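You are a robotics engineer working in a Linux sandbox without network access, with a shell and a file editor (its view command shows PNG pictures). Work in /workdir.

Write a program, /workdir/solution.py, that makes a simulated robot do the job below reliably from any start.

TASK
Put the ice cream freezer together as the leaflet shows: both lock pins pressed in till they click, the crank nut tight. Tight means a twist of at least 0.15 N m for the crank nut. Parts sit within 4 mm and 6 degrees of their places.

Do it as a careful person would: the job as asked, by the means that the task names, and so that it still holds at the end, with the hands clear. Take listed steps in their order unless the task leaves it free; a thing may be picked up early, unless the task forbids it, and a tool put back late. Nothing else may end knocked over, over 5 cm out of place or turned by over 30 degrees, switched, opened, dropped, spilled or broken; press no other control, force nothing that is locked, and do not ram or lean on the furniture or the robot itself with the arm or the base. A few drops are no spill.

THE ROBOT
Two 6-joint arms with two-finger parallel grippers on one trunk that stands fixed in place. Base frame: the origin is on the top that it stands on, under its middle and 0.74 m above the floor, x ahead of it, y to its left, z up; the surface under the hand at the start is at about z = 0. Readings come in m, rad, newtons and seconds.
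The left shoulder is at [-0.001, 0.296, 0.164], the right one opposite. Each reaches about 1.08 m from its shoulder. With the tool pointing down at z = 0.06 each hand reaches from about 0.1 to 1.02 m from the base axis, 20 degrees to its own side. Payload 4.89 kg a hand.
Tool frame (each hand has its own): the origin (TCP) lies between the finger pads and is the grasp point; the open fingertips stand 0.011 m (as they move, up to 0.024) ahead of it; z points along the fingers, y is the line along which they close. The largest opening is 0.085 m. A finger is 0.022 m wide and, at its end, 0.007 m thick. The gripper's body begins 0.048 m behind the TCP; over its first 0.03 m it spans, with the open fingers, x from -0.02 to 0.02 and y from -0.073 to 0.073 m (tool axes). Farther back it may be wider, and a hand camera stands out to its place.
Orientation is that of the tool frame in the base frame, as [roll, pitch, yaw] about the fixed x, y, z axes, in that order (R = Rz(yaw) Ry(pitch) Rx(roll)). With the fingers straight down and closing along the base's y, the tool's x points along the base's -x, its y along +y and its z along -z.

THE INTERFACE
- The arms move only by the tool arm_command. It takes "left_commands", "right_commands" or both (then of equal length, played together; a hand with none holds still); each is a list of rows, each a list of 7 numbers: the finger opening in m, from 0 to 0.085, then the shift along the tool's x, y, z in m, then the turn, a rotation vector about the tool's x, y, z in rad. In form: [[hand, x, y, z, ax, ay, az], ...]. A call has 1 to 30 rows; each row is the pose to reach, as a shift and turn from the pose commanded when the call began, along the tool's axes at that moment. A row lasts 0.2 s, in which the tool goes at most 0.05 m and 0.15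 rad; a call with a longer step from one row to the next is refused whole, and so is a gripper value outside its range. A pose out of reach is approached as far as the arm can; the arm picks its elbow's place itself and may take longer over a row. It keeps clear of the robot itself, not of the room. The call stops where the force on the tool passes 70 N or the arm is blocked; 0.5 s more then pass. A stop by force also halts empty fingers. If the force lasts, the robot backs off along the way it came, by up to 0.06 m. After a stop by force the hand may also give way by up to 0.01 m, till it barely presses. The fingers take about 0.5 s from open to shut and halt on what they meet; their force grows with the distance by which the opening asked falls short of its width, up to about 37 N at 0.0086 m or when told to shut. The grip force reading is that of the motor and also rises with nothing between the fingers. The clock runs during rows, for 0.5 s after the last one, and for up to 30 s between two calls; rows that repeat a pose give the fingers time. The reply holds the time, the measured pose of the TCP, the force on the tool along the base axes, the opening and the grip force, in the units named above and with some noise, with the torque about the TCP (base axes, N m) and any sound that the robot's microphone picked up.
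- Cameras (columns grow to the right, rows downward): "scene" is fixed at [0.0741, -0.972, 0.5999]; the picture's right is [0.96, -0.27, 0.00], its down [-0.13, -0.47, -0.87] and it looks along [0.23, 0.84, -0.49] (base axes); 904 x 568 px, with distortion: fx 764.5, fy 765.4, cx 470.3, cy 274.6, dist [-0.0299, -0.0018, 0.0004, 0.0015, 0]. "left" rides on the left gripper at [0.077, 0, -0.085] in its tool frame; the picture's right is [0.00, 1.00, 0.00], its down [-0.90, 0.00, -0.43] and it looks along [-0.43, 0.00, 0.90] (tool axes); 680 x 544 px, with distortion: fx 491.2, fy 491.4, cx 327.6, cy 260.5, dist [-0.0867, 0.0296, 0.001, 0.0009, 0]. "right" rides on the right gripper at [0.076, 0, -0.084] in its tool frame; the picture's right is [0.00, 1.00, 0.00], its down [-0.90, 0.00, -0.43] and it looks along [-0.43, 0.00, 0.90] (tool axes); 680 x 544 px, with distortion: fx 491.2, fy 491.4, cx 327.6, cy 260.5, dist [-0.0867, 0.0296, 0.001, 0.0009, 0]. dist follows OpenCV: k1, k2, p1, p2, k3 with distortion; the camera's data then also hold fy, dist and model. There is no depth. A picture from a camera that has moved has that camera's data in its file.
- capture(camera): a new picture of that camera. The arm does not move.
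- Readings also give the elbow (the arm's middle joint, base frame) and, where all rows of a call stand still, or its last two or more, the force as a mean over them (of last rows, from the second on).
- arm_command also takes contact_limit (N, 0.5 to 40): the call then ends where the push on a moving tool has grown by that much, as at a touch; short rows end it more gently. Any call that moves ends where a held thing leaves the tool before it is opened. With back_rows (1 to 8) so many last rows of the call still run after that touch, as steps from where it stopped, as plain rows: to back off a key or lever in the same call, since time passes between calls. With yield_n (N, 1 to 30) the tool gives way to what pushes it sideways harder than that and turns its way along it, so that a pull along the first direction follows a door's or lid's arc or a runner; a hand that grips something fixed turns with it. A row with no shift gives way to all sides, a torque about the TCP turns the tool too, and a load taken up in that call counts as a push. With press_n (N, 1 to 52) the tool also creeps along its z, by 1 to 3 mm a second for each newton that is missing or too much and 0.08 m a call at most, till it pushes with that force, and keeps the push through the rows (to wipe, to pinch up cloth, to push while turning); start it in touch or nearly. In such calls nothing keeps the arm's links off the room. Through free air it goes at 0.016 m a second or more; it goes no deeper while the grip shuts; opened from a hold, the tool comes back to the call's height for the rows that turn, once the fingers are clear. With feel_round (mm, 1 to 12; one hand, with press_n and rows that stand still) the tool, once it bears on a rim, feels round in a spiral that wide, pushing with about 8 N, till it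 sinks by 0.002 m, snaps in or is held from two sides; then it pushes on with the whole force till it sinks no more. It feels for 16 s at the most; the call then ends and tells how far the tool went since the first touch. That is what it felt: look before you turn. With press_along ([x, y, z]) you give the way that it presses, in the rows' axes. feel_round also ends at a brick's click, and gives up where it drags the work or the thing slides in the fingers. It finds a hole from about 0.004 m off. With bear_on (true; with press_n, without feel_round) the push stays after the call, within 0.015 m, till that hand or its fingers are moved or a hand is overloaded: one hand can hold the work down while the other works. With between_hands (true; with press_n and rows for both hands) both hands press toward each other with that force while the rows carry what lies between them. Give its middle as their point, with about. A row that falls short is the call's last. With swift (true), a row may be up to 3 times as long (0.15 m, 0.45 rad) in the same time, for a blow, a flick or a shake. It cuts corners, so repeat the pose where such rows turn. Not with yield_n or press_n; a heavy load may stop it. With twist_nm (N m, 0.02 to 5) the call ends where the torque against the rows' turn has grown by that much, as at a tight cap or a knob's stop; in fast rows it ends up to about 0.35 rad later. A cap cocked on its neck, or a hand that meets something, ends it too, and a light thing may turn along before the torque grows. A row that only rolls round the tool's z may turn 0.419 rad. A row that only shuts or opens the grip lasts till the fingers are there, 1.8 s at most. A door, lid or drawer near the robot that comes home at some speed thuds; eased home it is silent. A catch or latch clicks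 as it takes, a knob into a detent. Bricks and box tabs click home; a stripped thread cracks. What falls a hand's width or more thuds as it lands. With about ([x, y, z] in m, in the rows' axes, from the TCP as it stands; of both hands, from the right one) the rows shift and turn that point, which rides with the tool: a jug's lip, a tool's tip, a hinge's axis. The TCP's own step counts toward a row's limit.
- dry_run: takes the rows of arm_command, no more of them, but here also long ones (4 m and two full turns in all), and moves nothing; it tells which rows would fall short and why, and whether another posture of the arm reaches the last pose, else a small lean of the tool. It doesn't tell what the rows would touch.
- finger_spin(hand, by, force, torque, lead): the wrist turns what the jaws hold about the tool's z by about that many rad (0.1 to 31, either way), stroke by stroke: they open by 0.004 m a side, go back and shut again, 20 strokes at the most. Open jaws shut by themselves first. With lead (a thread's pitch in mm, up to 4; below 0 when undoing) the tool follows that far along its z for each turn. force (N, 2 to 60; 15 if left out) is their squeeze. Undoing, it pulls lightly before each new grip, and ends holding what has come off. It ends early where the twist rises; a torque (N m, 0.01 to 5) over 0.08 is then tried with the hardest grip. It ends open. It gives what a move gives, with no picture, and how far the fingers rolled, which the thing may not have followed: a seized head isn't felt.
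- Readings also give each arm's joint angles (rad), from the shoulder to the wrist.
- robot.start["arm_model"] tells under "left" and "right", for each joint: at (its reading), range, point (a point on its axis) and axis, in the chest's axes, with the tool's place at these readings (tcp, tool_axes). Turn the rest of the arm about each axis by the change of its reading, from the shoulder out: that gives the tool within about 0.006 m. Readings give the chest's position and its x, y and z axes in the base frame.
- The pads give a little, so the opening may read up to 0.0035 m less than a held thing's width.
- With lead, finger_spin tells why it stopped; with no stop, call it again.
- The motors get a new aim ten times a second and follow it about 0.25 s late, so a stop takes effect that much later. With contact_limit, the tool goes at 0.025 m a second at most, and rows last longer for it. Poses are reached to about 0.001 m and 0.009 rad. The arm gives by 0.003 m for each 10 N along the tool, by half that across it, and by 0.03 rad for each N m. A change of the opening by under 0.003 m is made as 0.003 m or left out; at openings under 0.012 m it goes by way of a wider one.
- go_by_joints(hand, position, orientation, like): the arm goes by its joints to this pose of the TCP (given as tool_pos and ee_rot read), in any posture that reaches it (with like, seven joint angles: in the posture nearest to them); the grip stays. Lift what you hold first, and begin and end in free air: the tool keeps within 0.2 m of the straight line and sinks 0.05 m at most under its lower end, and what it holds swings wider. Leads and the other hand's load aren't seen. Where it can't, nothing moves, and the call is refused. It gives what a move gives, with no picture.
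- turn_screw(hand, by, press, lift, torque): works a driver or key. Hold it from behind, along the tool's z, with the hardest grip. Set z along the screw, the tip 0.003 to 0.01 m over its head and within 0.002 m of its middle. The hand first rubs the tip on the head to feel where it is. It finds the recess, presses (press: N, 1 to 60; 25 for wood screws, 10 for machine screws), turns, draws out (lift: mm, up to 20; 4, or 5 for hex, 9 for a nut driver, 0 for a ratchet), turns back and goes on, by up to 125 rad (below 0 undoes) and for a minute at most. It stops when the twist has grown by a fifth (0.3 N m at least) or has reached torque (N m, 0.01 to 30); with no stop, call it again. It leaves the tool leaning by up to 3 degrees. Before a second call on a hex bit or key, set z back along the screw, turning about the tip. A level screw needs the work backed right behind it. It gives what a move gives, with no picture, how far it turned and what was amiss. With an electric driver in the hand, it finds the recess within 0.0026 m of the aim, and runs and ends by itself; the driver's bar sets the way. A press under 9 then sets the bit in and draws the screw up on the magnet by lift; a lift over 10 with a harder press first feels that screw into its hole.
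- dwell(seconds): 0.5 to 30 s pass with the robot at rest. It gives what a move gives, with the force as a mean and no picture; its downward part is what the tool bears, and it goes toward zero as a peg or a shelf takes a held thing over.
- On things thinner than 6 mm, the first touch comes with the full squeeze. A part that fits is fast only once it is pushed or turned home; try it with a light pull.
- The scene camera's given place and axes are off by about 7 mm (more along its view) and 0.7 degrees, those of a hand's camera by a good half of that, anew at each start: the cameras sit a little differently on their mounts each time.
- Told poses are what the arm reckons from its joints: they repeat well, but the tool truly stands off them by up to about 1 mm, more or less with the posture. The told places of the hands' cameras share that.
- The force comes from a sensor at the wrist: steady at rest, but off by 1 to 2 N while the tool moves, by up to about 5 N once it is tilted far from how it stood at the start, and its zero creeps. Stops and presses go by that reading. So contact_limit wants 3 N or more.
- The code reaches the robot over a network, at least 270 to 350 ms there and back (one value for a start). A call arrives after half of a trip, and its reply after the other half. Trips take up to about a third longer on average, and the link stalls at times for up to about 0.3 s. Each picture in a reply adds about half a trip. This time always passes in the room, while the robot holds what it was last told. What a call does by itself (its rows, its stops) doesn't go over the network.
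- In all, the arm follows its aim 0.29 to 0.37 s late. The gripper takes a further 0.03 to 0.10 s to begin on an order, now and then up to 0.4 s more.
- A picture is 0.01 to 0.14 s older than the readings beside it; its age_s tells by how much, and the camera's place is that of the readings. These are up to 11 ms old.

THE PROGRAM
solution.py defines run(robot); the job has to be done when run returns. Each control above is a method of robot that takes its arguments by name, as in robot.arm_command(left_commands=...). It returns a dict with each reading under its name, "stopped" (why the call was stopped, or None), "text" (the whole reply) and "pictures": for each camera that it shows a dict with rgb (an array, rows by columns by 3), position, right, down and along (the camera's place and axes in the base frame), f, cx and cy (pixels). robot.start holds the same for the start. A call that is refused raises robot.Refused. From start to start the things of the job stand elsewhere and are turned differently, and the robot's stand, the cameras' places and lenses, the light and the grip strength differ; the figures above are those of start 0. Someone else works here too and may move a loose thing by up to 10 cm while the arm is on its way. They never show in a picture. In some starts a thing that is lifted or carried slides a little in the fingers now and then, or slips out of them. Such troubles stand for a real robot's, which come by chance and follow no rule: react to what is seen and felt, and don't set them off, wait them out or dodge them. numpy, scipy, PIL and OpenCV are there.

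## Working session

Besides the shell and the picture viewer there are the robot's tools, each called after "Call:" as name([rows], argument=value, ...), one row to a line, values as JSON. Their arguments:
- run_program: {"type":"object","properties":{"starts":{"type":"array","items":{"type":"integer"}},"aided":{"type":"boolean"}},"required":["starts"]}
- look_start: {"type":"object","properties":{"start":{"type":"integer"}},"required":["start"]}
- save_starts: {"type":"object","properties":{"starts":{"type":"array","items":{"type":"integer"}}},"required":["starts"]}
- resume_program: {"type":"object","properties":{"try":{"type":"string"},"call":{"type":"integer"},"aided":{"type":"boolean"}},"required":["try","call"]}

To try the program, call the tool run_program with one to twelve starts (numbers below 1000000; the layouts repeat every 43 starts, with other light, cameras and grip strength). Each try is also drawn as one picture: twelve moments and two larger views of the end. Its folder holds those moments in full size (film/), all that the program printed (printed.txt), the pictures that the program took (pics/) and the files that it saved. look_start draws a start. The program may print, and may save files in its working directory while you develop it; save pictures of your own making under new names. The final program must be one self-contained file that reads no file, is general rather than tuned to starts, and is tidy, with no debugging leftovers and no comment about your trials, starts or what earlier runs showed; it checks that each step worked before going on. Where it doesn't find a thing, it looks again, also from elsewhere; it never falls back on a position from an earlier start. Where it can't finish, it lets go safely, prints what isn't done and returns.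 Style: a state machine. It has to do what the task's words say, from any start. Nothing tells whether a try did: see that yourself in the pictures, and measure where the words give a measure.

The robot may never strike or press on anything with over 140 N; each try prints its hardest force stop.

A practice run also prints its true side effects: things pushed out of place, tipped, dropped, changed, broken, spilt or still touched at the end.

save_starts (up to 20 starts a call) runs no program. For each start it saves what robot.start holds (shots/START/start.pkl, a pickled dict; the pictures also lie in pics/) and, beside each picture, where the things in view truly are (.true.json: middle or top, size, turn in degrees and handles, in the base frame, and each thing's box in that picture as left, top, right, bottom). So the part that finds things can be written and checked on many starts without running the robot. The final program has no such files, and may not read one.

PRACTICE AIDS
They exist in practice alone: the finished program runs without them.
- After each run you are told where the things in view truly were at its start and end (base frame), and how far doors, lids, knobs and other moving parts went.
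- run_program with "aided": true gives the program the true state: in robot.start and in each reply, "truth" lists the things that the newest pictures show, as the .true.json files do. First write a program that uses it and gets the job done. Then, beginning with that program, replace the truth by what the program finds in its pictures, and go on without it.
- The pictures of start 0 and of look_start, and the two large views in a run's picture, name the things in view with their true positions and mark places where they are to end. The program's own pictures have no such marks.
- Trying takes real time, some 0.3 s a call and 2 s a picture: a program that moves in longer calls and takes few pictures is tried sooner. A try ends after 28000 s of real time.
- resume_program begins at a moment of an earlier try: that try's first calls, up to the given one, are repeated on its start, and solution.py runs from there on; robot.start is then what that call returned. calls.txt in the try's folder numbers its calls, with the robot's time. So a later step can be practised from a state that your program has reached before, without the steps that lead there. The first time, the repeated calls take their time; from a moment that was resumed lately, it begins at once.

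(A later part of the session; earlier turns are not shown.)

```bash
cd /workdir && cat dev/x49.py && cat dev/sim.py && cat dev/show.sh
```

```text
import sys; sys.path.insert(0,'/workdir/dev')
from looks import *
V=looks('050_start92'); v=V[365]; a=v.arm; R=v.room
st=pickle.load(open('runs/050_start92/states.pkl','rb')); print(st[358]['walls']); R.left_wall,R.front_wall=st[358]['walls']
for d in (0,.04,.06,.07,.075):
    T=a.tool@shift(z=d); q=a.linkage.solve(T); tools,links=a.linkage.chain(q); print(d,T[:3,3],q)
    for i in range(1,8):
        pts=np.linspace(links[0,i,0],links[0,i,1],30)
        g={t.model.name:gaps(t.solids(),pts,.3).min()-LINK_RADII[i] for t in R.things}; g['table']=pts[:,2].min()-LINK_RADII[i]; g['walls']=gaps(R.obstacles()[:2],pts,.3).min()-LINK_RADII[i]
        k=min(g,key=g.get); print('   ',i,k,round(g[k]*1e3,1),links[0,i].round(3).tolist() if d==.07 else '')
print([(t.model.name,t.position.round(3),round(heading(t.pose)/DEG)) for t in R.things if t.model is LEAFLET])
"""the whole state machine on a kinematic stand-in with true poses: python dev/sim.py [-v] N... (N>=100: mixed layouts)"""
import sys,io,contextlib,traceback; sys.path.insert(0,'/workdir/dev')
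from t_plan import *
G=fit.__globals__; G['fit']=lambda *a,**k: Match(.9,100)
def lay(n):
    if n<100: return layout(n)
    rng=np.random.default_rng(n); base=layout(n%33); keep=[t for t in base if t.model in (TUB,LEAFLET,HOLDER)]
    pool=[t for k in range(33) for t in layout(k) if t.position[2]<.016 or t.model is BUSH and lean(t.pose)>3]
    for m in (CAN,DASHER,LID,BRIDGE,CRANK,PIN,PIN,BUSH,NUT):
        P=[t for t in pool if t.model is m and (lean(t.pose)>.1 or t.position[2]<.003)]
        for _ in range(3000):
            t=P[rng.integers(len(P))]; c=mapped(t.pose,(.037*(m is CRANK),0,0))*(1,1,0)
            th=Thing(m,frame(c+np.r_[rng.normal(0,.015,2),0],UP*rng.uniform(-3.14,3.14))@frame(-c)@t.pose)
            pts=np.vstack([s.skin(.01) for s in th.solids()]); S=[s for k in keep for s in k.solids()]+Room.POLE+[ring(80,0,200).placed(shift(0,y)) for y in (.296,-.296)]
            if gaps(S,pts).min()>(.04 if m in(CAN,DASHER,LID) else .012) and np.linalg.norm(c-[k for k in keep if k.model is TUB][0].position)>.1: keep.append(th); break
    return keep
class Dummy:
    def __init__(s,arm): s.arm=arm; s.load=[]
class Sim(Job):
    def __init__(s,n):
        f=Fake(n if n<100 else n%33); super().__init__(f); s.n=n; s.log=[]; s.first=True; s.worst=[1,1]
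        old=f.arm_command
        def cmd(**k):
            h='left' if 'left_commands' in k else 'right'; arm=next(a for a in s.arms if a.name==h); R=k[h+'_commands']
            q=arm.linkage.solve([arm.tool@frame(r[1:4],r[4:]) for r in R])
            if np.isnan(q).any(): raise NoWay('FAKE out of reach in '+s.now)
            wo=[arm.held]+([s.plan.thing] if s.plan else [])+(s.freezer[-3:] if s.now in('press','brace','tighten','align') else [])
            c=arm.clearances(q,arm.width,[] if 'contact_limit' in k or s.now in('pick','start_nut','insert','set_down') else arm.load,wo).min(0)
            if (c[0]<-.001 and not(s.now=='set_down' and c[0]>-.0055)) or c[1]<-.022: s.log.append(f'!!{s.now}{(c*1e3).round()}')
            r=old(**k)
            if R[-1][0]==0 and s.now!='press': f.w[h]=s.plan.grip.width*MM; r=f.reply()
            return r
        f.arm_command=cmd
        for st in State:
            if st is not State.END: s.wrap(st.name.lower())
    def wrap(s,name):
        old=getattr(s,name)
        def f():
            s.now=name
            try: r=old()
            except Trouble as t: s.log.append(f'<{name}: {t}>'); raise
            if name=='choose' and r is State.PICK: s.log.append(s.plan.thing.model.name[-3:]+' '+desc(s.plan).replace(' c',' '))
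            return r
        setattr(s,name,f)
    def survey(s):
        if s.first: s.room.things=lay(s.n); s.room.unseen=[]; s.room.left_wall=max(530,max(t.position[1] for t in s.room.things)/MM+200); s.room.front_wall=s.room.all_of(LEAFLET)[0].position[0]/MM+110; s.freezer=s.room.all_of(TUB); s.first=False
        for a in s.arms: a.park()
        return State.CARRY if s.carrier else State.CHOOSE
    def choose(s):
        while not s.loose(s.step.model):
            th=Thing(s.step.model,s.freezer[0].pose@shift(s.step.along*MM,0,s.step.seat*MM)); s.room.things.append(th); s.freezer.append(th); s.log.append('-')
            if s.step.model is NUT: s.done+=1; return State.FINISH
            s.advance()
        m=s.step.model
        if '-f' in sys.argv and m.falls and m not in s.upset:
            s.upset.add(m); th=s.loose(m)[0]; rng=np.random.default_rng(s.n*10+s.done); S=s.room.obstacles([th])+Room.POLE+[ring(80,0,200).placed(shift(0,y)) for y in (.296,-.296)]
            for _ in range(500):
                P=m.resting(*m.falls[rng.integers(len(m.falls))]); t=Thing(m,shift(*th.position[:2]+rng.normal(0,.04,2))@yawed(rng.uniform(0,6.3))@P)
                if gaps(S,t.skin()).min()>.001 and np.linalg.norm(t.position-s.freezer[0].position)>.09: th.pose=t.pose; s.log.append(f'F{t.rest[0]}'); break
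        return super().choose()
    def confirm(s,thing,*a):
        if s.now=='set_down': thing.pose=s.plan.target
        return True
    def sight_held(s,v): pass
    def sight_freezer(s,*a): pass
    def check_seat(s,thing,v): thing.pose=raised(thing.pose,s.step.seat+12*(thing.model is PIN)+7*(thing.model is BUSH))
    def press(s):
        st,th=s.step,s.freezer[-1]; arm,tool=s.over(th.position+UP*st.press[1]*MM,st.press[0]*MM,[th,s.part(DASHER)]); arm.slide(tool); th.pose=raised(th.pose,st.seat); arm.back_off(.05); return s.advance()
    def sight_crank(s,arm): arm.travel(lookout(arm,s.part(CRANK).position,.28,heading(arm.tool)))
    def tighten(s):
        s.reach_nut(); s.turner.roll(STROKE); s.part(NUT).pose=raised(s.part(NUT).pose,219); c=s.part(CRANK); s.log.append(f'{wrapped(heading(c.pose)-heading(s.freezer[0].pose)-CRANK_ANGLE,np.pi)/DEG:.0f}'); c.pose=raised(s.freezer[0].pose,205)@yawed(CRANK_ANGLE); return State.ALIGN
Arm.look=lambda s: Dummy(s); G['View']=lambda *a: None; G['PATIENCE']=9
if __name__=='__main__':
    for n in [int(a) for a in sys.argv[1:] if a[0]!='-']:
        t0=time.time(); j=Sim(n)
        try:
            with contextlib.redirect_stdout(io.StringIO()): j.run()
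        except Exception: j.log.append(traceback.format_exc()[-600:])
        L=j.log if '-v' in sys.argv else [l for l in j.log if not(l[:3] in('can','her','lid','dge','ank','ush','nut','pin') and '*' not in l and ' p' not in l and float(l.split()[2])<3.6)]
        print(n,'ok' if j.done==9 else f'FAIL@{j.done}',f'{time.time()-t0:.0f}s',' | '.join(L),flush=True)
#!/bin/sh
# short view of a dev run's log
grep -v "press_n': 11" /workdir/runs/$1*/log.txt | grep -v "sight_freezer\|check_seat\|^\[recover\|^\[insert\|^\[pick\|^\[press\|^\[carry\|^\[set_down\|sight_held\|touch; the\|: in place" | cut -c1-${2:-130}
```

```bash
cd /workdir && cat src/d_motion.py
```

```text
# --------------------------------------------------------------------- motion

STIFFNESS = 2400    # N per m
TRAVEL_GAPS = np.array([0.02, 0.0])
JOINT_COSTS = np.array([0.5, 0.6, 0.45, 0.3, 0.25, 0.15])
CAMERA = frame((0.0768, 0, -0.0845), (0, -0.4457, 0)) @ yawed(np.pi / 2)
CAMERA_BODY = box(30, 115, -32, 32, -140, -72)


def eased(rows):
    """Shares of a way worth so many rows at full speed, starting and ending gently."""
    count = int(np.ceil(rows)) + 2
    speeds = np.minimum(np.minimum(np.arange(count) + 1, count - np.arange(count)), 3)
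    return np.cumsum(speeds) / speeds.sum()


def rows_between(poses, step=0.035):
    """How many rows at full speed a way through these poses is worth."""
    shifts = np.linalg.norm(np.diff(poses[:, :3, 3], axis=0), axis=1)
    cosines = ((poses[1:, :3, :3] * poses[:-1, :3, :3]).sum((1, 2)) - 1) / 2
    return max(shifts.max() / step, np.arccos(min(cosines.min(), 1)) / 0.11) * len(shifts)


def shortest_way(nodes, clear):
    """The shortest chain from the first posture to the second whose straight links are clear."""
    lengths = np.linalg.norm((nodes[:, None] - nodes) * JOINT_COSTS, axis=2)
    costs, checked = lengths + 0.15, set()
    for _ in range(200):
        before = dijkstra(costs, indices=0, return_predecessors=True)[1]
        if before[1] < 0:
            break
        path = [1]
        while path[0] != 0:
            path.insert(0, before[path[0]])
        for edge in zip(path, path[1:]):
            count = int(lengths[edge] / 0.01) + 2
            if edge not in checked and not clear(np.linspace(*nodes[list(edge)], count)).all():
                costs[edge] = costs[edge[::-1]] = np.inf
                break
            checked.add(edge)
        else:
            return nodes[path]
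    return None


class Arm:
    """One arm: where it is, what it holds, and its ways of moving with care."""

    def __init__(self, robot, name, room):
        self.robot, self.name, self.room = robot, name, room
        self.linkage = Linkage(robot.start, name)
        self.chance = np.random.default_rng(0)
        self.mount, self.mount_share = CAMERA, 0.0    # where its camera sits, and how well that is known
        self.opening = OPEN
        self.held = self.hold = None
        self.read(robot.start)
        room.arms.append(self)

    @property
    def partner(self):
        return next(arm for arm in self.room.arms if arm is not self)

    def read(self, reply):
        self.tool = frame(reply[self.name + '_tool_pos'],
                          Rotation.from_euler('xyz', reply[self.name + '_ee_rot']).as_rotvec())
        self.joints = np.delete(reply[self.name + '_joint angles'], 2)
        self.width = reply[self.name + '_width']
        self.force = np.array(reply[self.name + '_ft_force'])
        self.torque = np.array(reply[self.name + '_torque'])
        if self.held:
            self.held.pose = self.tool @ self.hold

    def take(self, thing):
        self.held, self.hold = thing, inverse(self.tool) @ thing.pose

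    @property
    def load(self):
        """The solids of what is held, in the tool frame."""
        return placed(self.held.model.solids, self.hold) if self.held else []

    def solids(self, joints=None, camera=True):
        """The arm and its hand as solids, as it stands or in another posture."""
        tools, links = self.linkage.chain(self.joints if joints is None else joints)
        ends = unit(links[0, :, 1] - links[0, :, 0]) * LINK_RADII[:, None] * 0.9
        rods = [rod(start - end_cap, end + end_cap, radius)
                for (start, end), end_cap, radius in zip(links[0], ends, LINK_RADII)]
        return rods + placed(hand_solids(self.width) + [CAMERA_BODY] * camera,
                             self.tool if joints is None else tools[0])

    def clearances(self, joints, width, load=(), without=(), partner=None):
        """For postures, the least gaps (n, 2): to the room, and to spare from the robot itself.

        The load lists solids that ride with the tool; partner is the other arm's posture.
        """
        result = np.full((len(joints), 2), -1.0)
        valid = ~np.isnan(joints).any(1)
        if not valid.any():
            return result
        tools, links = self.linkage.chain(joints[valid])
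        balls = np.vstack([hand_balls(width)] + [
            np.pad(solid.skin(0.014), ((0, 0), (0, 1))) for solid in load])
        hand = balls[:, :3] @ tools[:, :3, :3].transpose(0, 2, 1) + tools[:, None, :3, 3]
        spine = np.concatenate([
            np.linspace(links[:, link, 0], links[:, link, 1], count, axis=1)
            for link, count in enumerate(LINK_POINTS)], 1)
        points = np.concatenate([hand, spine], 1)
        radii = np.r_[balls[:, 3], np.repeat(LINK_RADII, LINK_POINTS) + 0.008]
        table = points[..., 2] + np.clip(5 * points[..., 2], 0, 0.008) * (radii == 0)
        room = np.minimum(gaps(self.room.obstacles(without), points), table) - radii
        own = link_gaps(hand, links[:, :3], LINK_RADII[:3]) - balls[:, 3] - 0.04
        other = self.partner.solids(partner)
        others = np.minimum(gaps(Room.POLE + other[4:], points) - 0.015, gaps(other[:4], points) - 0.033) - radii
        result[valid] = np.stack([room.min(1), np.minimum(own.min(1), others.min(1))], 1)
        return result

    def present_clearances(self, joints):
        return self.clearances(joints, self.width, self.load, [self.held])

    def detours(self, ends):
        """Postures worth passing through on the way between two others."""
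        tools = self.linkage.chain(ends)[0]
        outward = unit((tools[:, :3, 3] - self.linkage.shoulder) * (1, 1, 0))
        lifted = self.linkage.solve([frame(way * out + UP * rise) @ tool for tool, way in zip(tools, outward)
                                     for out in (0, 0.08) for rise in (0.06, 0.14, 0.24, 0.34)])
        shares = self.chance.random((50, 1))
        mixed = ends[0] + (ends[1] - ends[0]) * shares
        dip = (mixed[:, 1] + mixed[:, 2] - mixed[:, 3]) * self.chance.random(50)
        mixed[:, 0] += self.chance.normal(0, 0.3, 50)
        mixed[:, 1] = self.chance.uniform(-0.6, 0.5, 50)
        mixed[:, 2] = self.chance.uniform(1.25, 1.95, 50) - mixed[:, 1]
        mixed[:, 3] = mixed[:, 1] + mixed[:, 2] - dip
        limits = self.linkage.limits
        return np.vstack([lifted[~np.isnan(lifted).any(1)], np.clip(mixed, limits[:, 0], limits[:, 1])])

    def route(self, goal):
        """Postures from here to a goal posture that are joined by clear, straight joint moves.

        Near its ends the way may be as tight as they are; it has to widen from there.
        """
        ends = np.array([self.joints, goal])
        places = self.linkage.chain(ends)[0][:, :3, 3]
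        at_ends = self.present_clearances(ends) - 3 * MM
        if at_ends[1, 0] < -4 * MM:
            raise NoWay(f'the {self.name} arm has no room at its goal')
        for widening, enough in ((0.1, TRAVEL_GAPS), (0.02, (0.01, -0.01)), (0, (0.005, -0.02))):
            def clear(joints):
                away = np.linalg.norm(self.linkage.chain(joints)[0][:, None, :3, 3] - places, axis=2)
                needed = np.minimum((at_ends + widening * away[..., None]).min(1), enough)
                return (self.present_clearances(joints) >= needed).all(1)
            nodes = self.detours(ends)
            way = shortest_way(np.vstack([ends, nodes[clear(nodes)]]), clear)
            if way is not None:
                return way
        raise NoWay(f'the {self.name} arm finds no clear way')

    def rows(self, poses):
        steps = inverse(self.tool) @ poses
        return [[self.opening, *step[:3, 3].tolist(), *turn_of(step).tolist()] for step in steps]

    def command(self, rows, **options):
        """Play rows; the reply updates both arms."""
        reply = self.robot.arm_command(**{self.name + '_commands': rows}, **options)
        for arm in self.room.arms:
            arm.read(reply)
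        if self.held and 'left the tool' in (reply['stopped'] or ''):
            name, self.held = self.held.model.name, None
            raise Lost(f'the {name} slipped out of the fingers')
        return reply

    def follow(self, poses, **options):
        """Go through poses, a row each, if they are within reach."""
        rows = self.rows(poses)
        if 'every row is in reach' not in self.robot.dry_run(**{self.name + '_commands': rows})['text']:
            raise NoWay(f'the {self.name} arm would fall short')
        reply = self.command(rows, **options)
        if reply['stopped'] and not options:
            raise Trouble(f'the {self.name} arm was stopped: {reply["stopped"]}')
        return reply

    def travel(self, goal):
        """Go to a tool pose or a posture, round everything that is in the way."""
        joints = goal if goal.ndim == 1 else self.linkage.solve(goal)[0]
        if np.isnan(joints).any():
            raise NoWay(f'the {self.name} arm cannot reach its goal')
        if np.abs(joints - self.joints).max() < 0.02:
            return
        for node in self.route(joints)[1:]:
            rows = rows_between(self.linkage.chain(np.linspace(self.joints, node, 12))[0])
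            pieces = int(rows // 24) + 1
            for end in np.linspace(self.joints, node, pieces + 1)[1:]:
                postures = self.joints + (end - self.joints) * eased(rows / pieces)[:, None]
                self.follow(self.linkage.chain(postures)[0])

    def slide(self, goal, step=0.02, **options):
        """Go straight to a tool pose; tells whether a touch stopped it on the way."""
        rows = rows_between(np.array([self.tool, goal]), step)
        shares = eased(min(rows, 27))
        return bool(self.follow(np.array([blend(self.tool, goal, s) for s in shares]), **options)['stopped'])

    def settle(self, goal, tolerance=0.35 * MM):
        """Go straight to a tool pose and make up for what is missed."""
        if rows_between(np.array([self.tool, goal]), 0.02) > 0.15:
            self.slide(goal)
        for _ in range(2):
            if np.linalg.norm((goal - self.tool)[:3, 3]) > tolerance:
                self.command(self.rows([goal] * 2))

    def grip(self, opening):
        """Open or shut the fingers and wait till they are there."""
        self.opening = float(opening)
        self.command([[self.opening] + [0] * 6] * 2)

    def roll(self, angle, back=0.0, **options):
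        """Turn the tool about its own axis, after drawing it back a little."""
        turns = np.linspace(0, angle, int(abs(angle) / 0.35) + 2)
        self.command([[self.opening, 0, 0, -back, 0, 0, turn] for turn in turns], **options)

    def relax(self):
        """Give way till the hand no longer bears down on anything."""
        for _ in range(3):
            if self.force[2] > 4:
                self.command(self.rows([shift(z=(self.force[2] - 1) / STIFFNESS) @ self.tool] * 2))

    def back_off(self, distance):
        """Draw the hand back along its fingers."""
        self.slide(self.tool @ shift(z=-distance))

    def parks(self):
        """Postures in which the arm stands drawn in and high, the handiest first."""
        postures = np.array([[pan, -0.45, 1.6, 1.15, np.pi / 2, pan / 2]
                             for pan in (-0.4, -0.15, 0.05, -1.0, -1.5, 0.5)])
        room = self.present_clearances(postures)[:, 0]
        return postures[room >= min(TRAVEL_GAPS[0], room.max())]

    def park(self):
        self.travel(self.parks()[0])

    def look(self):
        return View(self.robot.capture(camera=self.name)['pictures'][self.name], self)
```

```bash
cd /workdir && cat src/g_plan.py
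```

```text
# ------------------------------------------------------------------- planning

@dataclass(frozen=True)
class Grip:
    """Where the fingers take a part (mm)."""
    width: float
    low: float           # the stretch of its axis that the pads may cover
    high: float
    offset: float = 0    # from the axis to the middle between the pads
    stride: float = 15   # degrees between the directions in which they may close
    play: float = 3.5    # by how much the opening may then differ from the width
    along: float = 0     # where that axis lies along the part's x

    def ends(self, thing):
        return mapped(thing.pose, np.array([(self.along, 0, self.low), (self.along, 0, self.high)]) * MM)


GRIPS = {CAN: Grip(3, 100, 128, offset=44.5, play=2), DASHER: Grip(12, 140, 184), LID: Grip(32, 13.5, 30),
         BRIDGE: Grip(50, 1.5, 18), PIN: Grip(22, 2, 15.5), BUSH: Grip(30, 12, 25),
         CRANK: Grip(25, 1.5, 14), NUT: Grip(29, 4, 22, stride=45)}
LYING_GRIPS = {**GRIPS, CAN: Grip(7, 108, 128, offset=42.5, play=5), DASHER: Grip(12, 120, 170),
               CRANK: Grip(23, 22, 46, along=75)}


@dataclass(frozen=True)
class Step:
    """One step of the leaflet. Heights (mm) are those of the part's origin over the table."""
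    model: Model
    clear: float              # from here on up it is clear of the freezer
    guide: Model              # what it meets first
    led: float                # down to here it follows the guide's axis
    base: Model               # what it ends in or on
    lowest: float             # the hand takes it down no farther
    highest: float            # and it must get at least this far
    seat: float               # where it ends
    along: float = 0          # its place along the bridge
    press: tuple = None       # to press it home: the fingers' opening, and the height of its face
    slack: tuple = (1.5, 1)   # how far it may stand off, and lean (degrees), till it is made fast


STEPS = [Step(CAN, 200, TUB, 40, TUB, 11, 19, 16),
         Step(DASHER, 200, CAN, 40, CAN, 15, 23, 20),
         Step(LID, 240, DASHER, 185, CAN, 131, 141, 135, press=(18, 30)),
         Step(BRIDGE, 240, TUB, 200, TUB, 171, 178.5, 176),
         Step(PIN, 226, BRIDGE, 206, TUB, 197, 208, 188, along=100, press=(0, 20), slack=(4.5, 9)),
         Step(PIN, 226, BRIDGE, 206, TUB, 197, 208, 188, along=-100, press=(0, 20), slack=(4.5, 9)),
         Step(BUSH, 240, DASHER, 199, BRIDGE, 188, 191.5, 180, press=(16, 23)),
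         Step(CRANK, 240, DASHER, 215, DASHER, 201, 208, 205, slack=(2.5, 2)),
         Step(NUT, 240, DASHER, 232, DASHER, 221, 227.5, 219)]

HOVER = 0.075
FORK = 0.03                          # the opening with which the crank's knob is held
LOOSE = 0.04                         # the opening between strokes on the nut
REGRIP = 0.224 + fingertip(0.029)    # the tool's height for a stroke
STROKE = 135 * DEG
STEEPEST = 64 * DEG                  # the hand's greatest slant
TILTS = np.array([-45, -30, -15, 0, 15, 30, 45, 60]) * DEG


@dataclass
class Plan:
    """How to take a thing, and where it is to go."""
    cost: float
    arm: Arm
    park: np.ndarray       # the other arm's posture meanwhile
    thing: Thing
    grip: Grip
    tool: np.ndarray       # where the tool grips it
    opening: float         # of the fingers, as they come and go
    target: np.ndarray     # the thing's pose when it is let go
    step: Step = None      # None if it is only set down elsewhere
    track: list = None     # if it is rolled there between the open fingers: its motions on the way
    balked: bool = False   # whether it has met something before on its way down to the table


def hand_at(place, bearing, tilt=0.0):
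    """The tool pointing down, tilted about the line along which the fingers close."""
    return frame(place) @ yawed(bearing) @ pitched(tilt) @ HAND_DOWN


def risks(arm, paths, width, park, without, margin=1.5 * MM):
    """What it costs in tight squeezes to take the tool along each path of poses; inf if it cannot be done."""
    paths = np.array(paths)
    joints = arm.linkage.solve(paths).reshape(*paths.shape[:2], 6)
    smooth = (np.abs(np.diff(joints, axis=1)) < 1).all((1, 2))
    joints[~smooth] = np.nan
    clearances = arm.clearances(joints.reshape(-1, 6), width, (), without, park)
    room, robot = clearances.reshape(len(paths), -1, 2).min(1).T
    costs = (2 * ramp(room, 0.009, 0.001) + 2 * ramp(robot, 0.005, -0.015)
             + 0.1 * np.abs(joints[:, 0, 5]) + ramp(np.abs(joints[:, 0, 4] - np.pi / 2), 0.7, 1.2))
    return np.where((room > margin) & (robot > margin - 0.0165), costs, np.inf)


def reaching(middle, floor, tilt, width, offset=0.0):
    """The tool, relative to a thing's middle, with the shut fingers' lowest corner at a floor."""
    place = -PAD * np.sin(tilt), offset * MM, floor + PAD * abs(np.sin(tilt)) - middle[2]
    return hand_at(place, 0, tilt) @ shift(z=-fingertip(width * MM))


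def grasps(thing):
    """Proper ways to take a thing: each a cost, a grip, an opening and some tool poses.

    Slant, a shallow grip and little room between the fingers and the thing cost more.
    """
    grip = (LYING_GRIPS if thing.lying else GRIPS)[thing.model]
    ends = grip.ends(thing)
    middle = ends.mean(0)
    floor = max(1.5 * MM, thing.skin()[:, 2].min() + 1.5 * MM, middle[2] - 17 * MM if thing.lying else ends[:, 2].min())
    for tilt, back, roll in itertools.product(TILTS, (0, 3, 6, 9), (0, -0.2, 0.2) if thing.lying else (0,)):
        tools = np.array([
            frame(middle) @ yawed(thing.bearing + turn * DEG) @ frame(turn=(roll, 0, 0))
            @ reaching(middle, floor, tilt, grip.width, offset) @ shift(z=-back * MM)
            for turn in range(0, 360, 180 if thing.lying else grip.stride) for offset in {grip.offset, -grip.offset}])
        depth = (fingertip(grip.width * MM) - mapped(inverse(tools[0]), middle)[2]) / MM
        for spare, extra in [(24, 0)] if thing.model is CAN else [(14, 0), (7, 0.6)]:
            opening = (grip.width + spare) * MM
            balls = np.vstack([hand_balls((grip.width + 6) * MM)]
                              + [hand_balls(opening) - (0, 0, behind, 0) for behind in (0, 0.02, 0.04)])
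            points = balls[:, :3] @ tools[:, :3, :3].transpose(0, 2, 1) + tools[:, None, :3, 3]
            fits = (gaps(thing.solids(), points, 0.05) - balls[:, 3]).min(1) > 1 * MM
            if depth > 2 and fits.any():
                cost = abs(tilt) * (0.1 if thing.lying else 0.9) + 7 / (depth + 1) - 0.6 + 0.05 * back + 3 * abs(roll)
                yield cost + extra, grip, opening, tools[fits]


def rough_grasps(thing):
    """Ways to take a lying thing from any side, good enough to get it out of a corner."""
    grip, skin = LYING_GRIPS[thing.model], thing.skin()
    middle, floor = grip.ends(thing).mean(0), max(skin[:, 2].min(), 0) + 2 * MM
    for turn, (aside, tilt) in itertools.product(np.arange(0, 360, 15) * DEG,
                                                 ((0, 0), (-4, 0), (4, 0), (0, -0.5), (0, 0.5))):
        tool = frame(middle) @ yawed(thing.bearing + turn) @ reaching(middle, floor, tilt, 0) @ shift(aside * MM)
        points = mapped(inverse(tool), skin)
        across = points[np.abs(points[:, 0]) < 0.016, 1]
        width, tool = np.ptp(across) / MM, tool @ shift(y=(across.min() + across.max()) / 2)
        if width < 60:
            yield (3 + abs(np.sin(2 * turn)) + 0.1 * abs(aside) + 2 * abs(tilt),
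                   replace(grip, width=width, play=width - 5), (width + 10) * MM, tool[None])


def approach(tool, distance=HOVER):
    """The poses on the way in along the fingers."""
    return [tool @ shift(z=-distance * share) for share in (1, 0.65, 0.35, 0.15, 0)]


def spun(targets, thing, tool):
    """Targets on the table, with a round thing spun such that the hand need not lean sideways."""
    if thing.model.period >= np.pi:
        return targets
    poses, costs = targets
    grasp = inverse(thing.pose) @ tool
    spin = -np.arctan2(grasp[1, 2], grasp[0, 2])
    return np.vstack([poses @ yawed(spin), poses @ yawed(spin + np.pi)]), np.tile(costs, 2)


def delivery(arm, park, thing, tool, opening, targets, step, margin=1.5 * MM):
    """The cheapest target to let a thing go at, if it is gripped by this tool pose; with the cost."""
    poses, costs = targets
    ends = poses @ inverse(thing.pose) @ tool
    slants = np.arccos(np.clip(-ends[:, 2, 2], -1, 1))
    rise = (step.clear - step.seat) * MM + 0.02 if step else HOVER
    turns = np.arange(0, 230 if step and step.model is NUT else 1, 45) * DEG
    costs = np.where(slants < (STEEPEST if len(turns) == 1 else 5 * DEG), costs + 0.9 * slants ** 2, np.inf)
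    tried = np.flatnonzero(np.isfinite(costs))
    if len(tried):
        paths = [[frame(UP * rise * share) @ end for share in (1, 0.6, 0.3)] + approach(end, 0.05)
                 + [end @ yawed(turn) for turn in turns[1:]] for end in ends[tried]]
        costs[tried] += risks(arm, paths, opening, park, [thing], margin)
    return poses[costs.argmin()], costs.min()


def allowed(arm, tool, banned):
    """Whether a tool pose is unlike the banned ones: arms with postures, in which a NaN stands for any angle."""
    return all((np.abs(arm.linkage.solve(tool) - posture) > 0.12).any() for other, posture in banned if other is arm)


def plan_move(room, thing, targets, step, rank, banned):
    """The best way to bring a thing to one of some targets (poses and costs), or None.

    The idle arm takes its park of this rank; banned lists the grasps that have failed.
    """
    parks = {arm: arm.partner.parks() for arm in room.arms}
    ways = [*grasps(thing), *(rough_grasps(thing) if thing.lying and step is None else [])]
    options = [(cost + np.linalg.norm(thing.position - arm.linkage.shoulder), arm, *way)
               for cost, *way in ways for arm in room.arms if len(parks[arm]) > rank]
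    best, least = None, np.inf
    for cost, arm, grip, opening, tools in sorted(options, key=lambda option: option[0]):
        if cost > least - 0.3:
            break
        park = parks[arm][rank]
        tools = tools[(tools[:, :3, 2] @ thing.pose[:3, 2] < -np.cos(STEEPEST)) | (step is None)]
        tools = [tool for tool in tools if allowed(arm, tool, banned)]
        if not tools:
            continue
        paths = [approach(tool) + [frame(UP * HOVER * share) @ tool for share in (0.3, 0.6, 1)] for tool in tools]
        totals = cost + risks(arm, paths, opening, park, [thing])
        for total, tool in sorted(zip(totals, tools), key=lambda entry: entry[0])[:12 if thing.model.period else 2]:
            if total < least - 0.2:
                goals = targets if step else spun(targets, thing, tool)
                target, more = delivery(arm, park, thing, tool, opening, goals, step)
                if total + more < least:
                    least = total + more
                    best = Plan(least, arm, park, thing, grip, tool, opening, target, step)
    return best


def awkwardness(room, thing, poses):
    """What it would cost to come at the top end of a thing that lies in each of some poses."""
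    things = [Thing(thing.model, pose) for pose in poses]
    paths = [approach(hand_at(LYING_GRIPS[thing.model].ends(there)[1] + 0.02 * UP, there.bearing, 45 * DEG))[::2]
             for there in things]
    return np.min([risks(arm, paths, 0.04, arm.partner.parks()[0], [thing]) for arm in room.arms], 0).clip(0, 4)


def free_places(room, thing, rest=None):
    """Poses, with costs, in which a thing could be set down where it is easy to take again.

    Unless a way to lie is given, it is the one nearest to the thing's present pose.
    """
    resting = thing.model.resting(*(rest or thing.rest))
    footprint = Thing(thing.model, resting).skin() * (1, 1, 0)
    middle = (footprint.min(0) + footprint.max(0)) / 2
    radius = np.linalg.norm(footprint - middle, axis=1).max()
    places = np.array([(x, y, 0.01) for x in np.arange(0.22, 0.6, 0.03) for y in np.arange(-0.46, 0.47, 0.03)])
    solids = room.obstacles([thing]) + Room.POLE
    spare = gaps(solids, places, 0.3) - radius
    headroom = gaps(solids, places + 0.13 * UP, 0.3) - radius
    reach = np.min([np.linalg.norm((places - arm.linkage.shoulder)[:, :2], axis=1) for arm in room.arms], 0)
    costs = (2 * ramp(spare, 0.07, 0.02) + ramp(headroom, 0.11, 0.04) + 2 * ramp(reach, 0.36, 0.25)
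             + np.linalg.norm(places - thing.position, axis=1))
    best = []
    for index in np.argsort(costs):
        if spare[index] > 0.02 and len(best) < 6 and all(
                np.linalg.norm(places[index] - places[other]) > 0.07 for other in best):
            best.append(index)
    poses = [shift(*places[index, :2]) @ yawed(turn * DEG) @ frame(-middle) @ resting
             for index in best for turn in range(0, 360, 30)]
    costs = np.repeat(costs[best], 12)
    if poses and Thing(thing.model, resting).lying:
        costs += awkwardness(room, thing, poses)
    return np.reshape(poses, (-1, 4, 4)), costs


def plan_onward(room, thing, targets, step, rank, banned):
    """The best way to fit a thing or, if it has fallen, to set it up first; or None."""
    if thing.fallen:
        targets, step = free_places(room, thing, thing.model.rests[0]), None
    return plan_move(room, thing, targets, step, rank, banned)


def rolling_tracks(room, can):
    """The clear ways to roll a lying can and then turn it on the spot, each a list of motions."""
    middle, sideways = mapped(can.pose, 64 * MM * UP), unit(np.cross(UP, can.pose[:3, 2]))
    solids, skin = room.obstacles([can]) + Room.POLE, mapped(can.pose, CAN.solids[1].skin(0.012))
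    least = min(gaps(solids, skin).min() - 2 * MM, 6 * MM)

    def clear(motion):
        x, y, _ = mapped(motion, middle)
        return gaps(solids, mapped(motion, skin), 0.02).min() > least and x > min(middle[0], 0.2) - 0.01 \
            and abs(y) < max(abs(middle[1]), 0.45) + 0.01
    for way, spin in itertools.product((1, -1), repeat=2):
        rolled = list(itertools.takewhile(clear, (frame(sideways * way * far) for far in np.arange(0, 0.3, 0.015))))
        for count in range(1, len(rolled) + 1, 2):
            turns = (rolled[count - 1] @ frame(middle, UP * spin * angle * DEG) @ frame(-middle)
                     for angle in range(6, 181, 6))
            turned = list(itertools.takewhile(clear, turns))
            for more in range(0, len(turned) + 1, 3):
                yield rolled[:count] + turned[:more]


def plan_roll(room, can, rank, banned):
    """The best way to roll a lying can, which is too thick to grip, till its mouth can be got at; or None."""
    now, tracks = can.pose, [track for track in rolling_tracks(room, can) if len(track) > 1]
    if not tracks:
        return None
    poses = np.array([track[-1] @ now for track in tracks])
    spare = gaps(room.obstacles([can]), poses[:, :3, 3] + 64 * MM * poses[:, :3, 2], 0.2)
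    costs = awkwardness(room, can, poses) + 0.02 * np.array([len(track) for track in tracks]) - 5 * spare
    places = mapped(now, np.outer((64, 44, 84, 24, 104), UP) * MM) + UP * (18 * MM + fingertip(OPEN))
    cages = [hand_at(place, can.bearing + turn) for place in places for turn in (0, np.pi)]
    plans = []
    for index in np.argsort(costs)[:40]:
        track, options = tracks[index], []
        paths = [approach(cage) + [motion @ cage for motion in track] + approach(track[-1] @ cage)[::-1]
                 for cage in cages]
        for arm in (arm for arm in room.arms if len(arm.partner.parks()) > rank):
            park = arm.partner.parks()[rank]
            totals = risks(arm, paths, OPEN, park, [can]) + 0.1 * np.arange(len(cages))
            options += [Plan(total + costs[index] + 4, arm, park, can, LYING_GRIPS[CAN], cage, OPEN, None, None, track)
                        for total, cage in zip(totals, cages) if np.isfinite(total) and allowed(arm, cage, banned)]
        if options:
            plans.append(min(options, key=lambda plan: plan.cost))
            can.pose = poses[index]
            sequel = plan_onward(room, can, None, None, rank, [])
            can.pose = now
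            plans[-1].cost += sequel.cost if sequel else 10
            if len(plans) == 8 or sequel and sequel.cost < 3:
                break
    return min(plans, key=lambda plan: plan.cost, default=None)


def plan_regrasp(room, thing, targets, step, rank, banned):
    """The best way to set a thing down such that it can be taken onward from there, or None."""
    if thing.model is CAN and thing.lying:
        return plan_roll(room, thing, rank, banned)
    now, plans = thing.pose, []
    for rest in sorted(thing.model.falls if thing.fallen else thing.model.rests):
        poses, costs = free_places(room, thing, rest)
        for _ in range(6 if len(poses) else 0):
            plan = plan_move(room, thing, (poses, costs), None, rank, banned)
            if plan is None:
                break
            thing.pose = plan.target
            sequel = plan_onward(room, thing, targets, step, rank, [])
            thing.pose = now
            plan.cost += sequel.cost if sequel else 10 + rest[0] / 20
            plans.append(plan)
            if sequel and sequel.cost < 3:
                return min(plans, key=lambda plan: plan.cost)
            costs[np.abs(poses - plan.target)[:, :, 2:].max((1, 2)) < 0.05] = np.inf
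    return min(plans, key=lambda plan: plan.cost, default=None)


def bracing(room, crank):
    """How one hand can hold a crank's knob between its open fingers while the other turns the nut.

    Gives the cost, the holding arm, its tool pose, and the other tool's pose at the start of a stroke.
    """
    forks = [crank.pose @ shift(0.075, 0, 0.035) @ hand_at((0, 0, 0), np.pi + turn * DEG, tilt * DEG)
             @ shift(z=-0.012) for turn in (0, -25, 25) for tilt in (-52, -60, -45)]
    starts = [hand_at((*crank.position[:2], REGRIP), turn * DEG) for turn in range(0, 360, 15)]
    strokes = [[start @ shift(z=-0.06)] + [start @ yawed(turn) for turn in np.linspace(0, STROKE, 5)]
               for start in starts]
    best, cranks = (np.inf, None, None, None), room.all_of(CRANK)
    for arm in room.arms:
        costs = risks(arm, [approach(fork) for fork in forks], FORK, arm.partner.parks()[0], cranks)
        costs += 0.05 * np.arange(len(forks))
        for index in np.argsort(costs)[:3]:
            if costs[index] < best[0] - 0.5:
                posture = arm.linkage.solve(forks[index])[0]
                totals = costs[index] + risks(arm.partner, strokes, LOOSE, posture, room.all_of(NUT) + cranks)
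                if totals.min() < best[0]:
                    best = totals.min(), arm, forks[index], starts[totals.argmin()]
    return best


def viewpoints(arm, target, distance, turn, aim):
    """Postures from which the camera sees a point from above, the straightest first.

    The hand heads about as turn says; the point appears by the angle aim above the picture's middle.
    """
    options = [(slant, way, yaw) for slant in (0, 12, 24, 36) for way in range(0, 360 if slant else 1, 45)
               for yaw in range(-180, 180, 30)]
    options.sort(key=lambda option: option[0] + 0.25 * abs(option[2]))
    eyes = np.array([frame(target) @ yawed(way * DEG) @ pitched(slant * DEG) @ shift(z=distance)
                     @ yawed(turn + (yaw - way) * DEG) @ pitched(np.pi - aim) @ yawed(np.pi / 2)
                     for slant, way, yaw in options])
    for some in np.array_split(eyes, 8):
        postures = arm.linkage.solve(some @ inverse(CAMERA))
        clear = (arm.present_clearances(postures) >= TRAVEL_GAPS).all(1)
        for eye, posture in zip(some[clear], postures[clear]):
            robot = arm.solids(posture, camera=False) + arm.partner.solids() + Room.POLE
            if not hidden(robot, eye[:3, 3], np.array([target]))[0]:
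                yield posture


def lookout(arm, target, distance, turn, things=(), aim=0.0):
    """Of the first few viewpoints, the one that shows the most of some things past what is held."""
    def worth(entry):
        rank, posture = entry
        tool = arm.linkage.chain(posture)[0][0]
        eye = tool @ CAMERA
        solids = arm.solids(posture, camera=False) + placed(arm.load, tool) + arm.room.solids([arm.held])
        total = 0
        for thing in things:
            points = thing.outline(eye[:3, 3])[0]
            local = mapped(inverse(eye), points)
            inside = (np.abs(local[:, :2]) < local[:, 2:] * (0.62, 0.5)).all(1)
            total += np.log(5 + (inside & ~hidden(solids, eye[:3, 3], points)).sum())
        return total - 0.03 * rank
    postures = viewpoints(arm, target, distance, turn, 17 * DEG if arm.held else aim)
    options = list(enumerate(itertools.islice(postures, 12 if things else 1)))
    if not options:
        raise NoWay(f'the {arm.name} camera has no view of a place')
    return max(options, key=worth)[1]
```

```bash
cd /workdir && sed -n 1,340p src/h_job.py
```

```text
# -------------------------------------------------------------------- the job

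State = Enum('State', 'SURVEY CHOOSE PICK ROLL CARRY SET_DOWN INSERT PRESS START_NUT BRACE TIGHTEN '
                      'ALIGN RECOVER INSPECT FINISH GIVE_UP END')

SEARCH_ORDER = [[LEAFLET], [TUB], [CAN], [LID], [DASHER], [HOLDER, BRIDGE, BUSH], [CRANK], [PIN], [PIN], [NUT]]
SURVEYS = [[(0.54, 0.22, 0), (0.36, 0.38, -90), (0.33, 0.10, -90)],
           [(0.16, 0.10, -90), (0.24, 0.52, -90), (0.62, 0.46, 0), (0.56, 0.0, 0)]]
PATIENCE = 16        # plans and troubles in one step before the job is given up
TOUCH = 5            # N
SNUG = 0.16          # N m that tell that the nut has come down on the crank
TWIST = 0.28         # N m to which it is tightened
CRANK_ANGLE = -52 * DEG


def raised(pose, height):
    """The same pose at another height (mm)."""
    return shift(z=height * MM - pose[2, 3]) @ pose


class Job:
    """The state machine. Each state is a method that returns the next state."""

    def __init__(self, robot):
        self.robot = robot
        self.room = Room()
        self.arms = [Arm(robot, name, self.room) for name in ('left', 'right')]
        self.first_views = [View(robot.start['pictures'][arm.name], arm) for arm in self.arms]
        self.freezer = []       # the tub and what is in or on it
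        self.done = 0           # steps of the leaflet
        self.plan = None
        self.banned = []        # grasps that have failed in the present step
        self.upset = set()      # kinds of things that may have fallen
        self.effort = 0         # plans and troubles in the present step
        self.turner = None      # the arm that turns the nut
        self.stroke_start = None
        self.mishap = None      # the state in which the last trouble came, and that trouble

    def run(self):
        """Go from state to state. A trouble in any of them leads to RECOVER or, in the end, to GIVE_UP."""
        state = State.SURVEY
        while state is not State.END:
            try:
                state = getattr(self, state.name.lower())()
            except Exception as trouble:    # whatever goes wrong, the hands must not be left in the work
                print(f'{state.name}: {trouble}')
                self.effort += 1
                self.mishap = state, trouble
                if state in (State.FINISH, State.GIVE_UP):
                    return
                state = State.RECOVER if self.effort < PATIENCE else State.GIVE_UP

    @property
    def step(self):
        return STEPS[self.done]

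    @property
    def carrier(self):
        return next((arm for arm in self.arms if arm.held), None)

    @property
    def least_trust(self):
        """How well a thing must match a picture. After repeated troubles a fainter likeness has to do."""
        return max(0.43 - 0.015 * self.effort, 0.33)

    def part(self, model):
        return next(thing for thing in self.freezer if thing.model is model)

    def loose(self, model=None):
        return [thing for thing in self.room.things
                if thing not in self.freezer and thing.model in ([model] if model else GRIPS)]

    def on_axis(self, part, height):
        """The point at a height (mm) on the line along which the present step's part meets another."""
        side = np.sign(part.pose[:3, 0] @ self.freezer[0].pose[:3, 0])
        foot = mapped(part.pose, (side * self.step.along * MM, 0, 0))
        return foot + part.pose[:3, 2] * (height * MM - foot[2]) / part.pose[2, 2]

    def advance(self):
        """Count the present step as done."""
        print(f'{self.step.model.name}: in place')
        self.done, self.effort, self.banned = self.done + 1, 0, []
        return State.CHOOSE if self.done < len(STEPS) else State.FINISH

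    def make_fast(self):
        """The state that follows when the present step's part is found to be in the freezer."""
        return State.BRACE if self.step.model is NUT else State.PRESS if self.step.press else self.advance()

    # ------------------------------------------------------------------ looking

    def survey(self):
        """Look over the table with both hands, and from more places if something is not found."""
        views = []
        for arm in self.arms:
            arm.park()
            if not arm.held and arm.opening < OPEN:
                arm.grip(OPEN)
        for places in SURVEYS:
            for arm in self.arms:
                for x, y, turn in places:
                    side = arm.linkage.side
                    x, y = arm.chance.normal((x, y), min(0.008 * self.effort, 0.05))
                    try:
                        arm.travel(lookout(arm, (x, y * side, 0), 0.56, turn * side * DEG))
                    except NoWay:
                        continue
                    views.append(arm.look())
                arm.park()
                if arm.mount_share < 0.8 and not arm.held:
                    calibrate(arm, [view for view in views + self.first_views if view.arm is arm])
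            missing = self.take_stock(views)
            if missing:
                print('not found:', ', '.join(model.name for model in missing))
                self.upset.update(missing)
            elif self.effort < PATIENCE / 2:
                break
        if TUB in missing:
            raise Trouble('the tub is not found')
        return State.CARRY if self.carrier else State.CHOOSE

    def take_stock(self, views):
        """Find everything anew in some views; tells which of the needed things are missing."""
        room, mosaic = self.room, Mosaic(views)
        if self.freezer and fit(self.freezer, views, [], freedom(4, 0.5, 0.01, 2)).trust < 0.45:
            moved = search(mosaic, TUB, [])
            if moved is None:
                return [TUB]
            tub = self.freezer[0].pose
            turn = wrapped(heading(moved.pose) - heading(tub), np.pi)
            for thing in self.freezer:
                thing.pose = frame(moved.position, UP * turn) @ frame(-tub[:3, 3]) @ thing.pose
        known = self.freezer + [arm.held for arm in self.arms if arm.held]
        things, spare, missing = list(known), [thing.model for thing in known], []
        others = [solid for thing in self.freezer for solid in thing.solids()]
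        mosaic.cover(others)
        for group in SEARCH_ORDER:
            covered = len(others)
            for model in group:
                if model in spare:
                    spare.remove(model)
                elif thing := search(mosaic, model, others, model in self.upset):
                    things.append(thing)
                    others += thing.solids()
                elif model is not HOLDER:
                    missing.append(model)
            mosaic.cover(others[covered:])
        room.things = things
        room.left_wall, room.front_wall = mosaic.left_end / MM - 20, mosaic.front_end / MM - 20
        room.unseen = [box(570, 790, -400, 400, 0, 275)] if LEAFLET in missing else []
        self.freezer = self.freezer or room.all_of(TUB)
        return missing

    def confirm(self, thing, views, across):
        """Measure a loose thing again; tells whether it is still about where it was."""
        trial, others = copy.copy(thing), self.room.solids([thing])
        if thing.position[2] > 0.1:    # it hangs on the freezer
            match = fit([trial], views, others, freedom(1, 1, 1, 1))
        else:
            match = recognise(trial, views, others, across, thing.model in self.upset)
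        found = match.trust > self.least_trust
        if found:
            thing.pose = trial.pose
        return found

    def sight_freezer(self, views, parts=()):
        """Measure the freezer as a whole, and then some of its parts on their own."""
        room, held = self.room, [arm.held for arm in self.arms]
        trials = [copy.copy(thing) for thing in self.freezer]
        if fit(trials, views, room.solids(self.freezer + held), freedom(2, 0.7, 0.01, 0.7)).trust < 0.4:
            raise Lost('the freezer is not where it was')
        for thing, trial in zip(self.freezer, trials):
            thing.pose = trial.pose
        for thing in parts:
            fit([thing], views, room.solids([thing] + held), freedom(0.8, 0.2, 0.3 * (thing.model is DASHER), 0.2))

    def sight_held(self, view):
        """Measure how the part sits in the fingers, allowing that it may have slid."""
        arm, view = view.arm, copy.copy(view)
        view.load = []
        pivot = mapped(arm.tool, (0, 0, fingertip(arm.width) - 0.008))
        axes = np.kron(np.eye(2), arm.tool[:3, :3])
        guesses = [(0, 0, 0.6, 1, 0.07), (0, 0, 2, 4, 0.035), (0, 0, 6, 12, 0)]
        guesses += [(sunk, 0, 3, 4, -0.03) for sunk in range(12, 70, 7)]
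        guesses += [(3, swung * way, 4, 5, -0.03) for swung in (10, 20, 32) for way in (1, -1)]
        tries = []
        for sunk, swung, slide, turn, bonus in guesses:
            slip = frame(pivot - UP * sunk * MM, arm.tool[:3, 1] * swung * DEG) @ frame(-pivot)
            trial = Thing(arm.held.model, slip @ arm.held.pose)
            if sunk < 5 or gaps(trial.solids(), pivot[None])[0] < 0.01:
                axis = trial.pose[:3, 2] * turn * DEG * bool(trial.model.period)
                spread = axes @ np.diag([slide * MM, 0.25 * MM, slide * MM, 0.5 * DEG, turn * DEG, 0.3 * DEG])
                spread = np.c_[spread, np.r_[np.cross(trial.position - pivot, axis), axis]]
                match = fit([trial], [view], self.room.solids([arm.held]), spread, 1.3, pivot)
                tries.append((match.trust + bonus, trial.pose))
        trust, pose = max(tries, key=lambda entry: entry[0])
        if trust > 0.42:
            arm.held.pose = pose
            arm.take(arm.held)

    # ----------------------------------------------------------------- choosing

    def targets(self):
        """The poses, with costs, in which the present step's part may be put into the freezer."""
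        step, tub = self.step, self.freezer[0]
        turns = np.arange(0, 360, {BRIDGE: 180, CRANK: 30}.get(step.model, 20)) * DEG
        turns += (CRANK_ANGLE + 3 * DEG) * (step.model is CRANK)
        poses = np.array([tub.pose @ shift(step.along * MM, 0, max(step.seat, step.lowest) * MM) @ yawed(turn)
                          for turn in turns])
        costs = np.zeros(len(poses))
        if step.model is CRANK:
            costs = np.array([min(bracing(self.room, Thing(CRANK, pose))[0], 8.0) for pose in poses])
            costs += 0.8 * (np.abs(wrapped(turns - CRANK_ANGLE, np.pi)) > 0.1)
        return poses, costs

    def choose(self):
        """Plan the next move: fit the part if that can be done in one go, else rearrange."""
        self.effort += 1
        if self.effort > PATIENCE:
            return State.GIVE_UP
        room, step, things = self.room, self.step, self.loose(self.step.model)
        if not things:
            raise Lost(f'the {step.model.name} is not found')
        neighbours = sorted(((min(gaps(thing.solids(), spots(other.outline(UP))).min() for thing in things), other)
                             for other in self.loose() if other not in things), key=lambda entry: entry[0])
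        riders = [other for gap, other in neighbours
                  if gap < 3 * MM and spots(other.outline(UP))[:, 2].min() > 5 * MM]
        targets = self.targets()
        for rank in range(6):
            plans = []
            for planner in () if riders else (plan_onward, plan_regrasp):
                if not any(plan and plan.cost < 4 for plan in plans):
                    plans += [planner(room, thing, targets, step, rank, self.banned) for thing in things]
            for other in riders or [other for gap, other in neighbours if gap < 0.07]:
                if not any(plans):
                    plans.append(plan_move(room, other, free_places(room, other), None, rank, self.banned))
            if any(plans):
                self.plan = min(filter(None, plans), key=lambda plan: plan.cost + (plan.step is None))
                return State.PICK
        self.banned = []
        raise Lost(f'no way is found to take the {step.model.name}')

    # ------------------------------------------------------------ moving a part

    def pick(self):
        """Look at the thing from above and again from close by, then grip it and lift it."""
        plan = self.plan
        arm, thing, grip = plan.arm, plan.thing, plan.grip
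        planned = copy.copy(thing)
        arm.partner.travel(plan.park)
        arm.travel(lookout(arm, grip.ends(thing)[1], 0.3, heading(plan.tool)))
        if not self.confirm(thing, [arm.look()], 4):
            raise Lost(f'the {thing.model.name} is not where it was')
        if displacement(planned, thing) > 5 * MM:
            return State.CHOOSE
        arm.grip(plan.opening)
        arm.travel(carried(planned, thing, plan.tool) @ shift(z=-HOVER))
        if not self.confirm(thing, [arm.look()], 2):
            raise Lost(f'the {thing.model.name} has moved')
        if displacement(planned, thing) > 7 * MM:
            return State.CHOOSE
        tool = carried(planned, thing, plan.tool)
        arm.settle(tool @ shift(z=-HOVER + 0.01))
        if not arm.slide(tool, 0.005, contact_limit=TOUCH):
            arm.settle(tool)
        elif np.linalg.norm((tool - arm.tool)[:3, 3]) > 4 * MM:
            self.banned.append((arm, arm.linkage.solve(tool)[0]))
            raise Lost(f'the fingers met something on their way to the {thing.model.name}')
        if plan.track:
            plan.track = [carried(planned, thing, motion @ plan.tool) for motion in plan.track]
            return State.ROLL
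        arm.grip(0)
        if abs(arm.width / MM - grip.width) > grip.play:
            arm.grip(plan.opening)
            raise Lost(f'the fingers do not hold the {thing.model.name}')
        thing.pose = frame(arm.tool[:3, 1] * (inverse(tool) @ arm.tool)[1, 3]) @ thing.pose
        arm.take(thing)
        arm.slide(shift(z=HOVER) @ arm.tool, 0.012)
        return State.CARRY

    def roll(self):
        """Roll the lying can along between the open fingers."""
        arm, can, poses = self.plan.arm, self.plan.thing, np.array(self.plan.track)
        hold = inverse(arm.tool) @ can.pose
        for some in np.array_split(poses, len(poses) // 30 + 1):
            if arm.follow(some, contact_limit=2 * TOUCH)['stopped']:
                raise Lost('the cream can has rolled against something')
        can.pose = arm.tool @ hold
        if not self.confirm(can, [self.let_go(arm)], 6):
            raise Lost('the cream can has rolled away')
        return State.CHOOSE

    def carry(self):
        """See how the part sits in the fingers, and decide where it can go from there."""
        arm, plan = self.carrier, self.plan
        thing = arm.held
        self.sight_held(arm.look())
        for step in dict.fromkeys([plan.step, None]):
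            targets = self.targets() if step else spun(free_places(self.room, thing), thing, arm.tool)
            if plan.step is None and plan.target is not None:
                targets = np.r_[[plan.target], targets[0]], np.r_[-6, targets[1]]
            target, cost = delivery(arm, arm.partner.joints, thing, arm.tool, plan.opening, targets, step, -MM)
            if np.isfinite(cost):
                plan.target, plan.step = target, step
                return State.INSERT if step else State.SET_DOWN
        raise NoWay(f'there is no place for the {thing.model.name}')

    def let_go(self, arm):
        """Open the fingers, draw them back and look at what was held."""
        arm.held = None
        arm.grip(self.plan.opening)
        arm.back_off(0.05)
        return arm.look()

    def set_down(self):
        """Put the part on the table. If it touches too early a second time, it hangs lower than it seemed to."""
        arm, plan = self.carrier, self.plan
        thing = arm.held
        arm.travel(shift(z=0.05) @ plan.target @ inverse(arm.hold))
        self.sight_held(arm.look())
        tool = plan.target @ inverse(arm.hold)
        if not arm.slide(shift(z=0.012) @ tool, 0.005, contact_limit=TOUCH):
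            arm.slide(shift(z=-0.004) @ tool, 0.002, contact_limit=TOUCH)
        elif not plan.balked:
            plan.target, plan.balked = None, True
            raise Lost(f'something lies where the {thing.model.name} was to be put')
        if not self.confirm(thing, [self.let_go(arm)], 5):
            raise Lost(f'the {thing.model.name} did not stay where it was put')
        return State.CHOOSE

    def insert(self):
        """Line the part up with what it goes into or onto, and lower it till it rests."""
        arm, step = self.carrier, self.step
        thing, guide, base = arm.held, self.part(step.guide), self.part(step.base)
        parts = [part for part in dict.fromkeys([guide, base]) if part.model is not TUB]
        level = inverse(self.freezer[0].pose) @ self.plan.target

        def tool_at(part, height):
            turned = self.freezer[0].pose @ level
```

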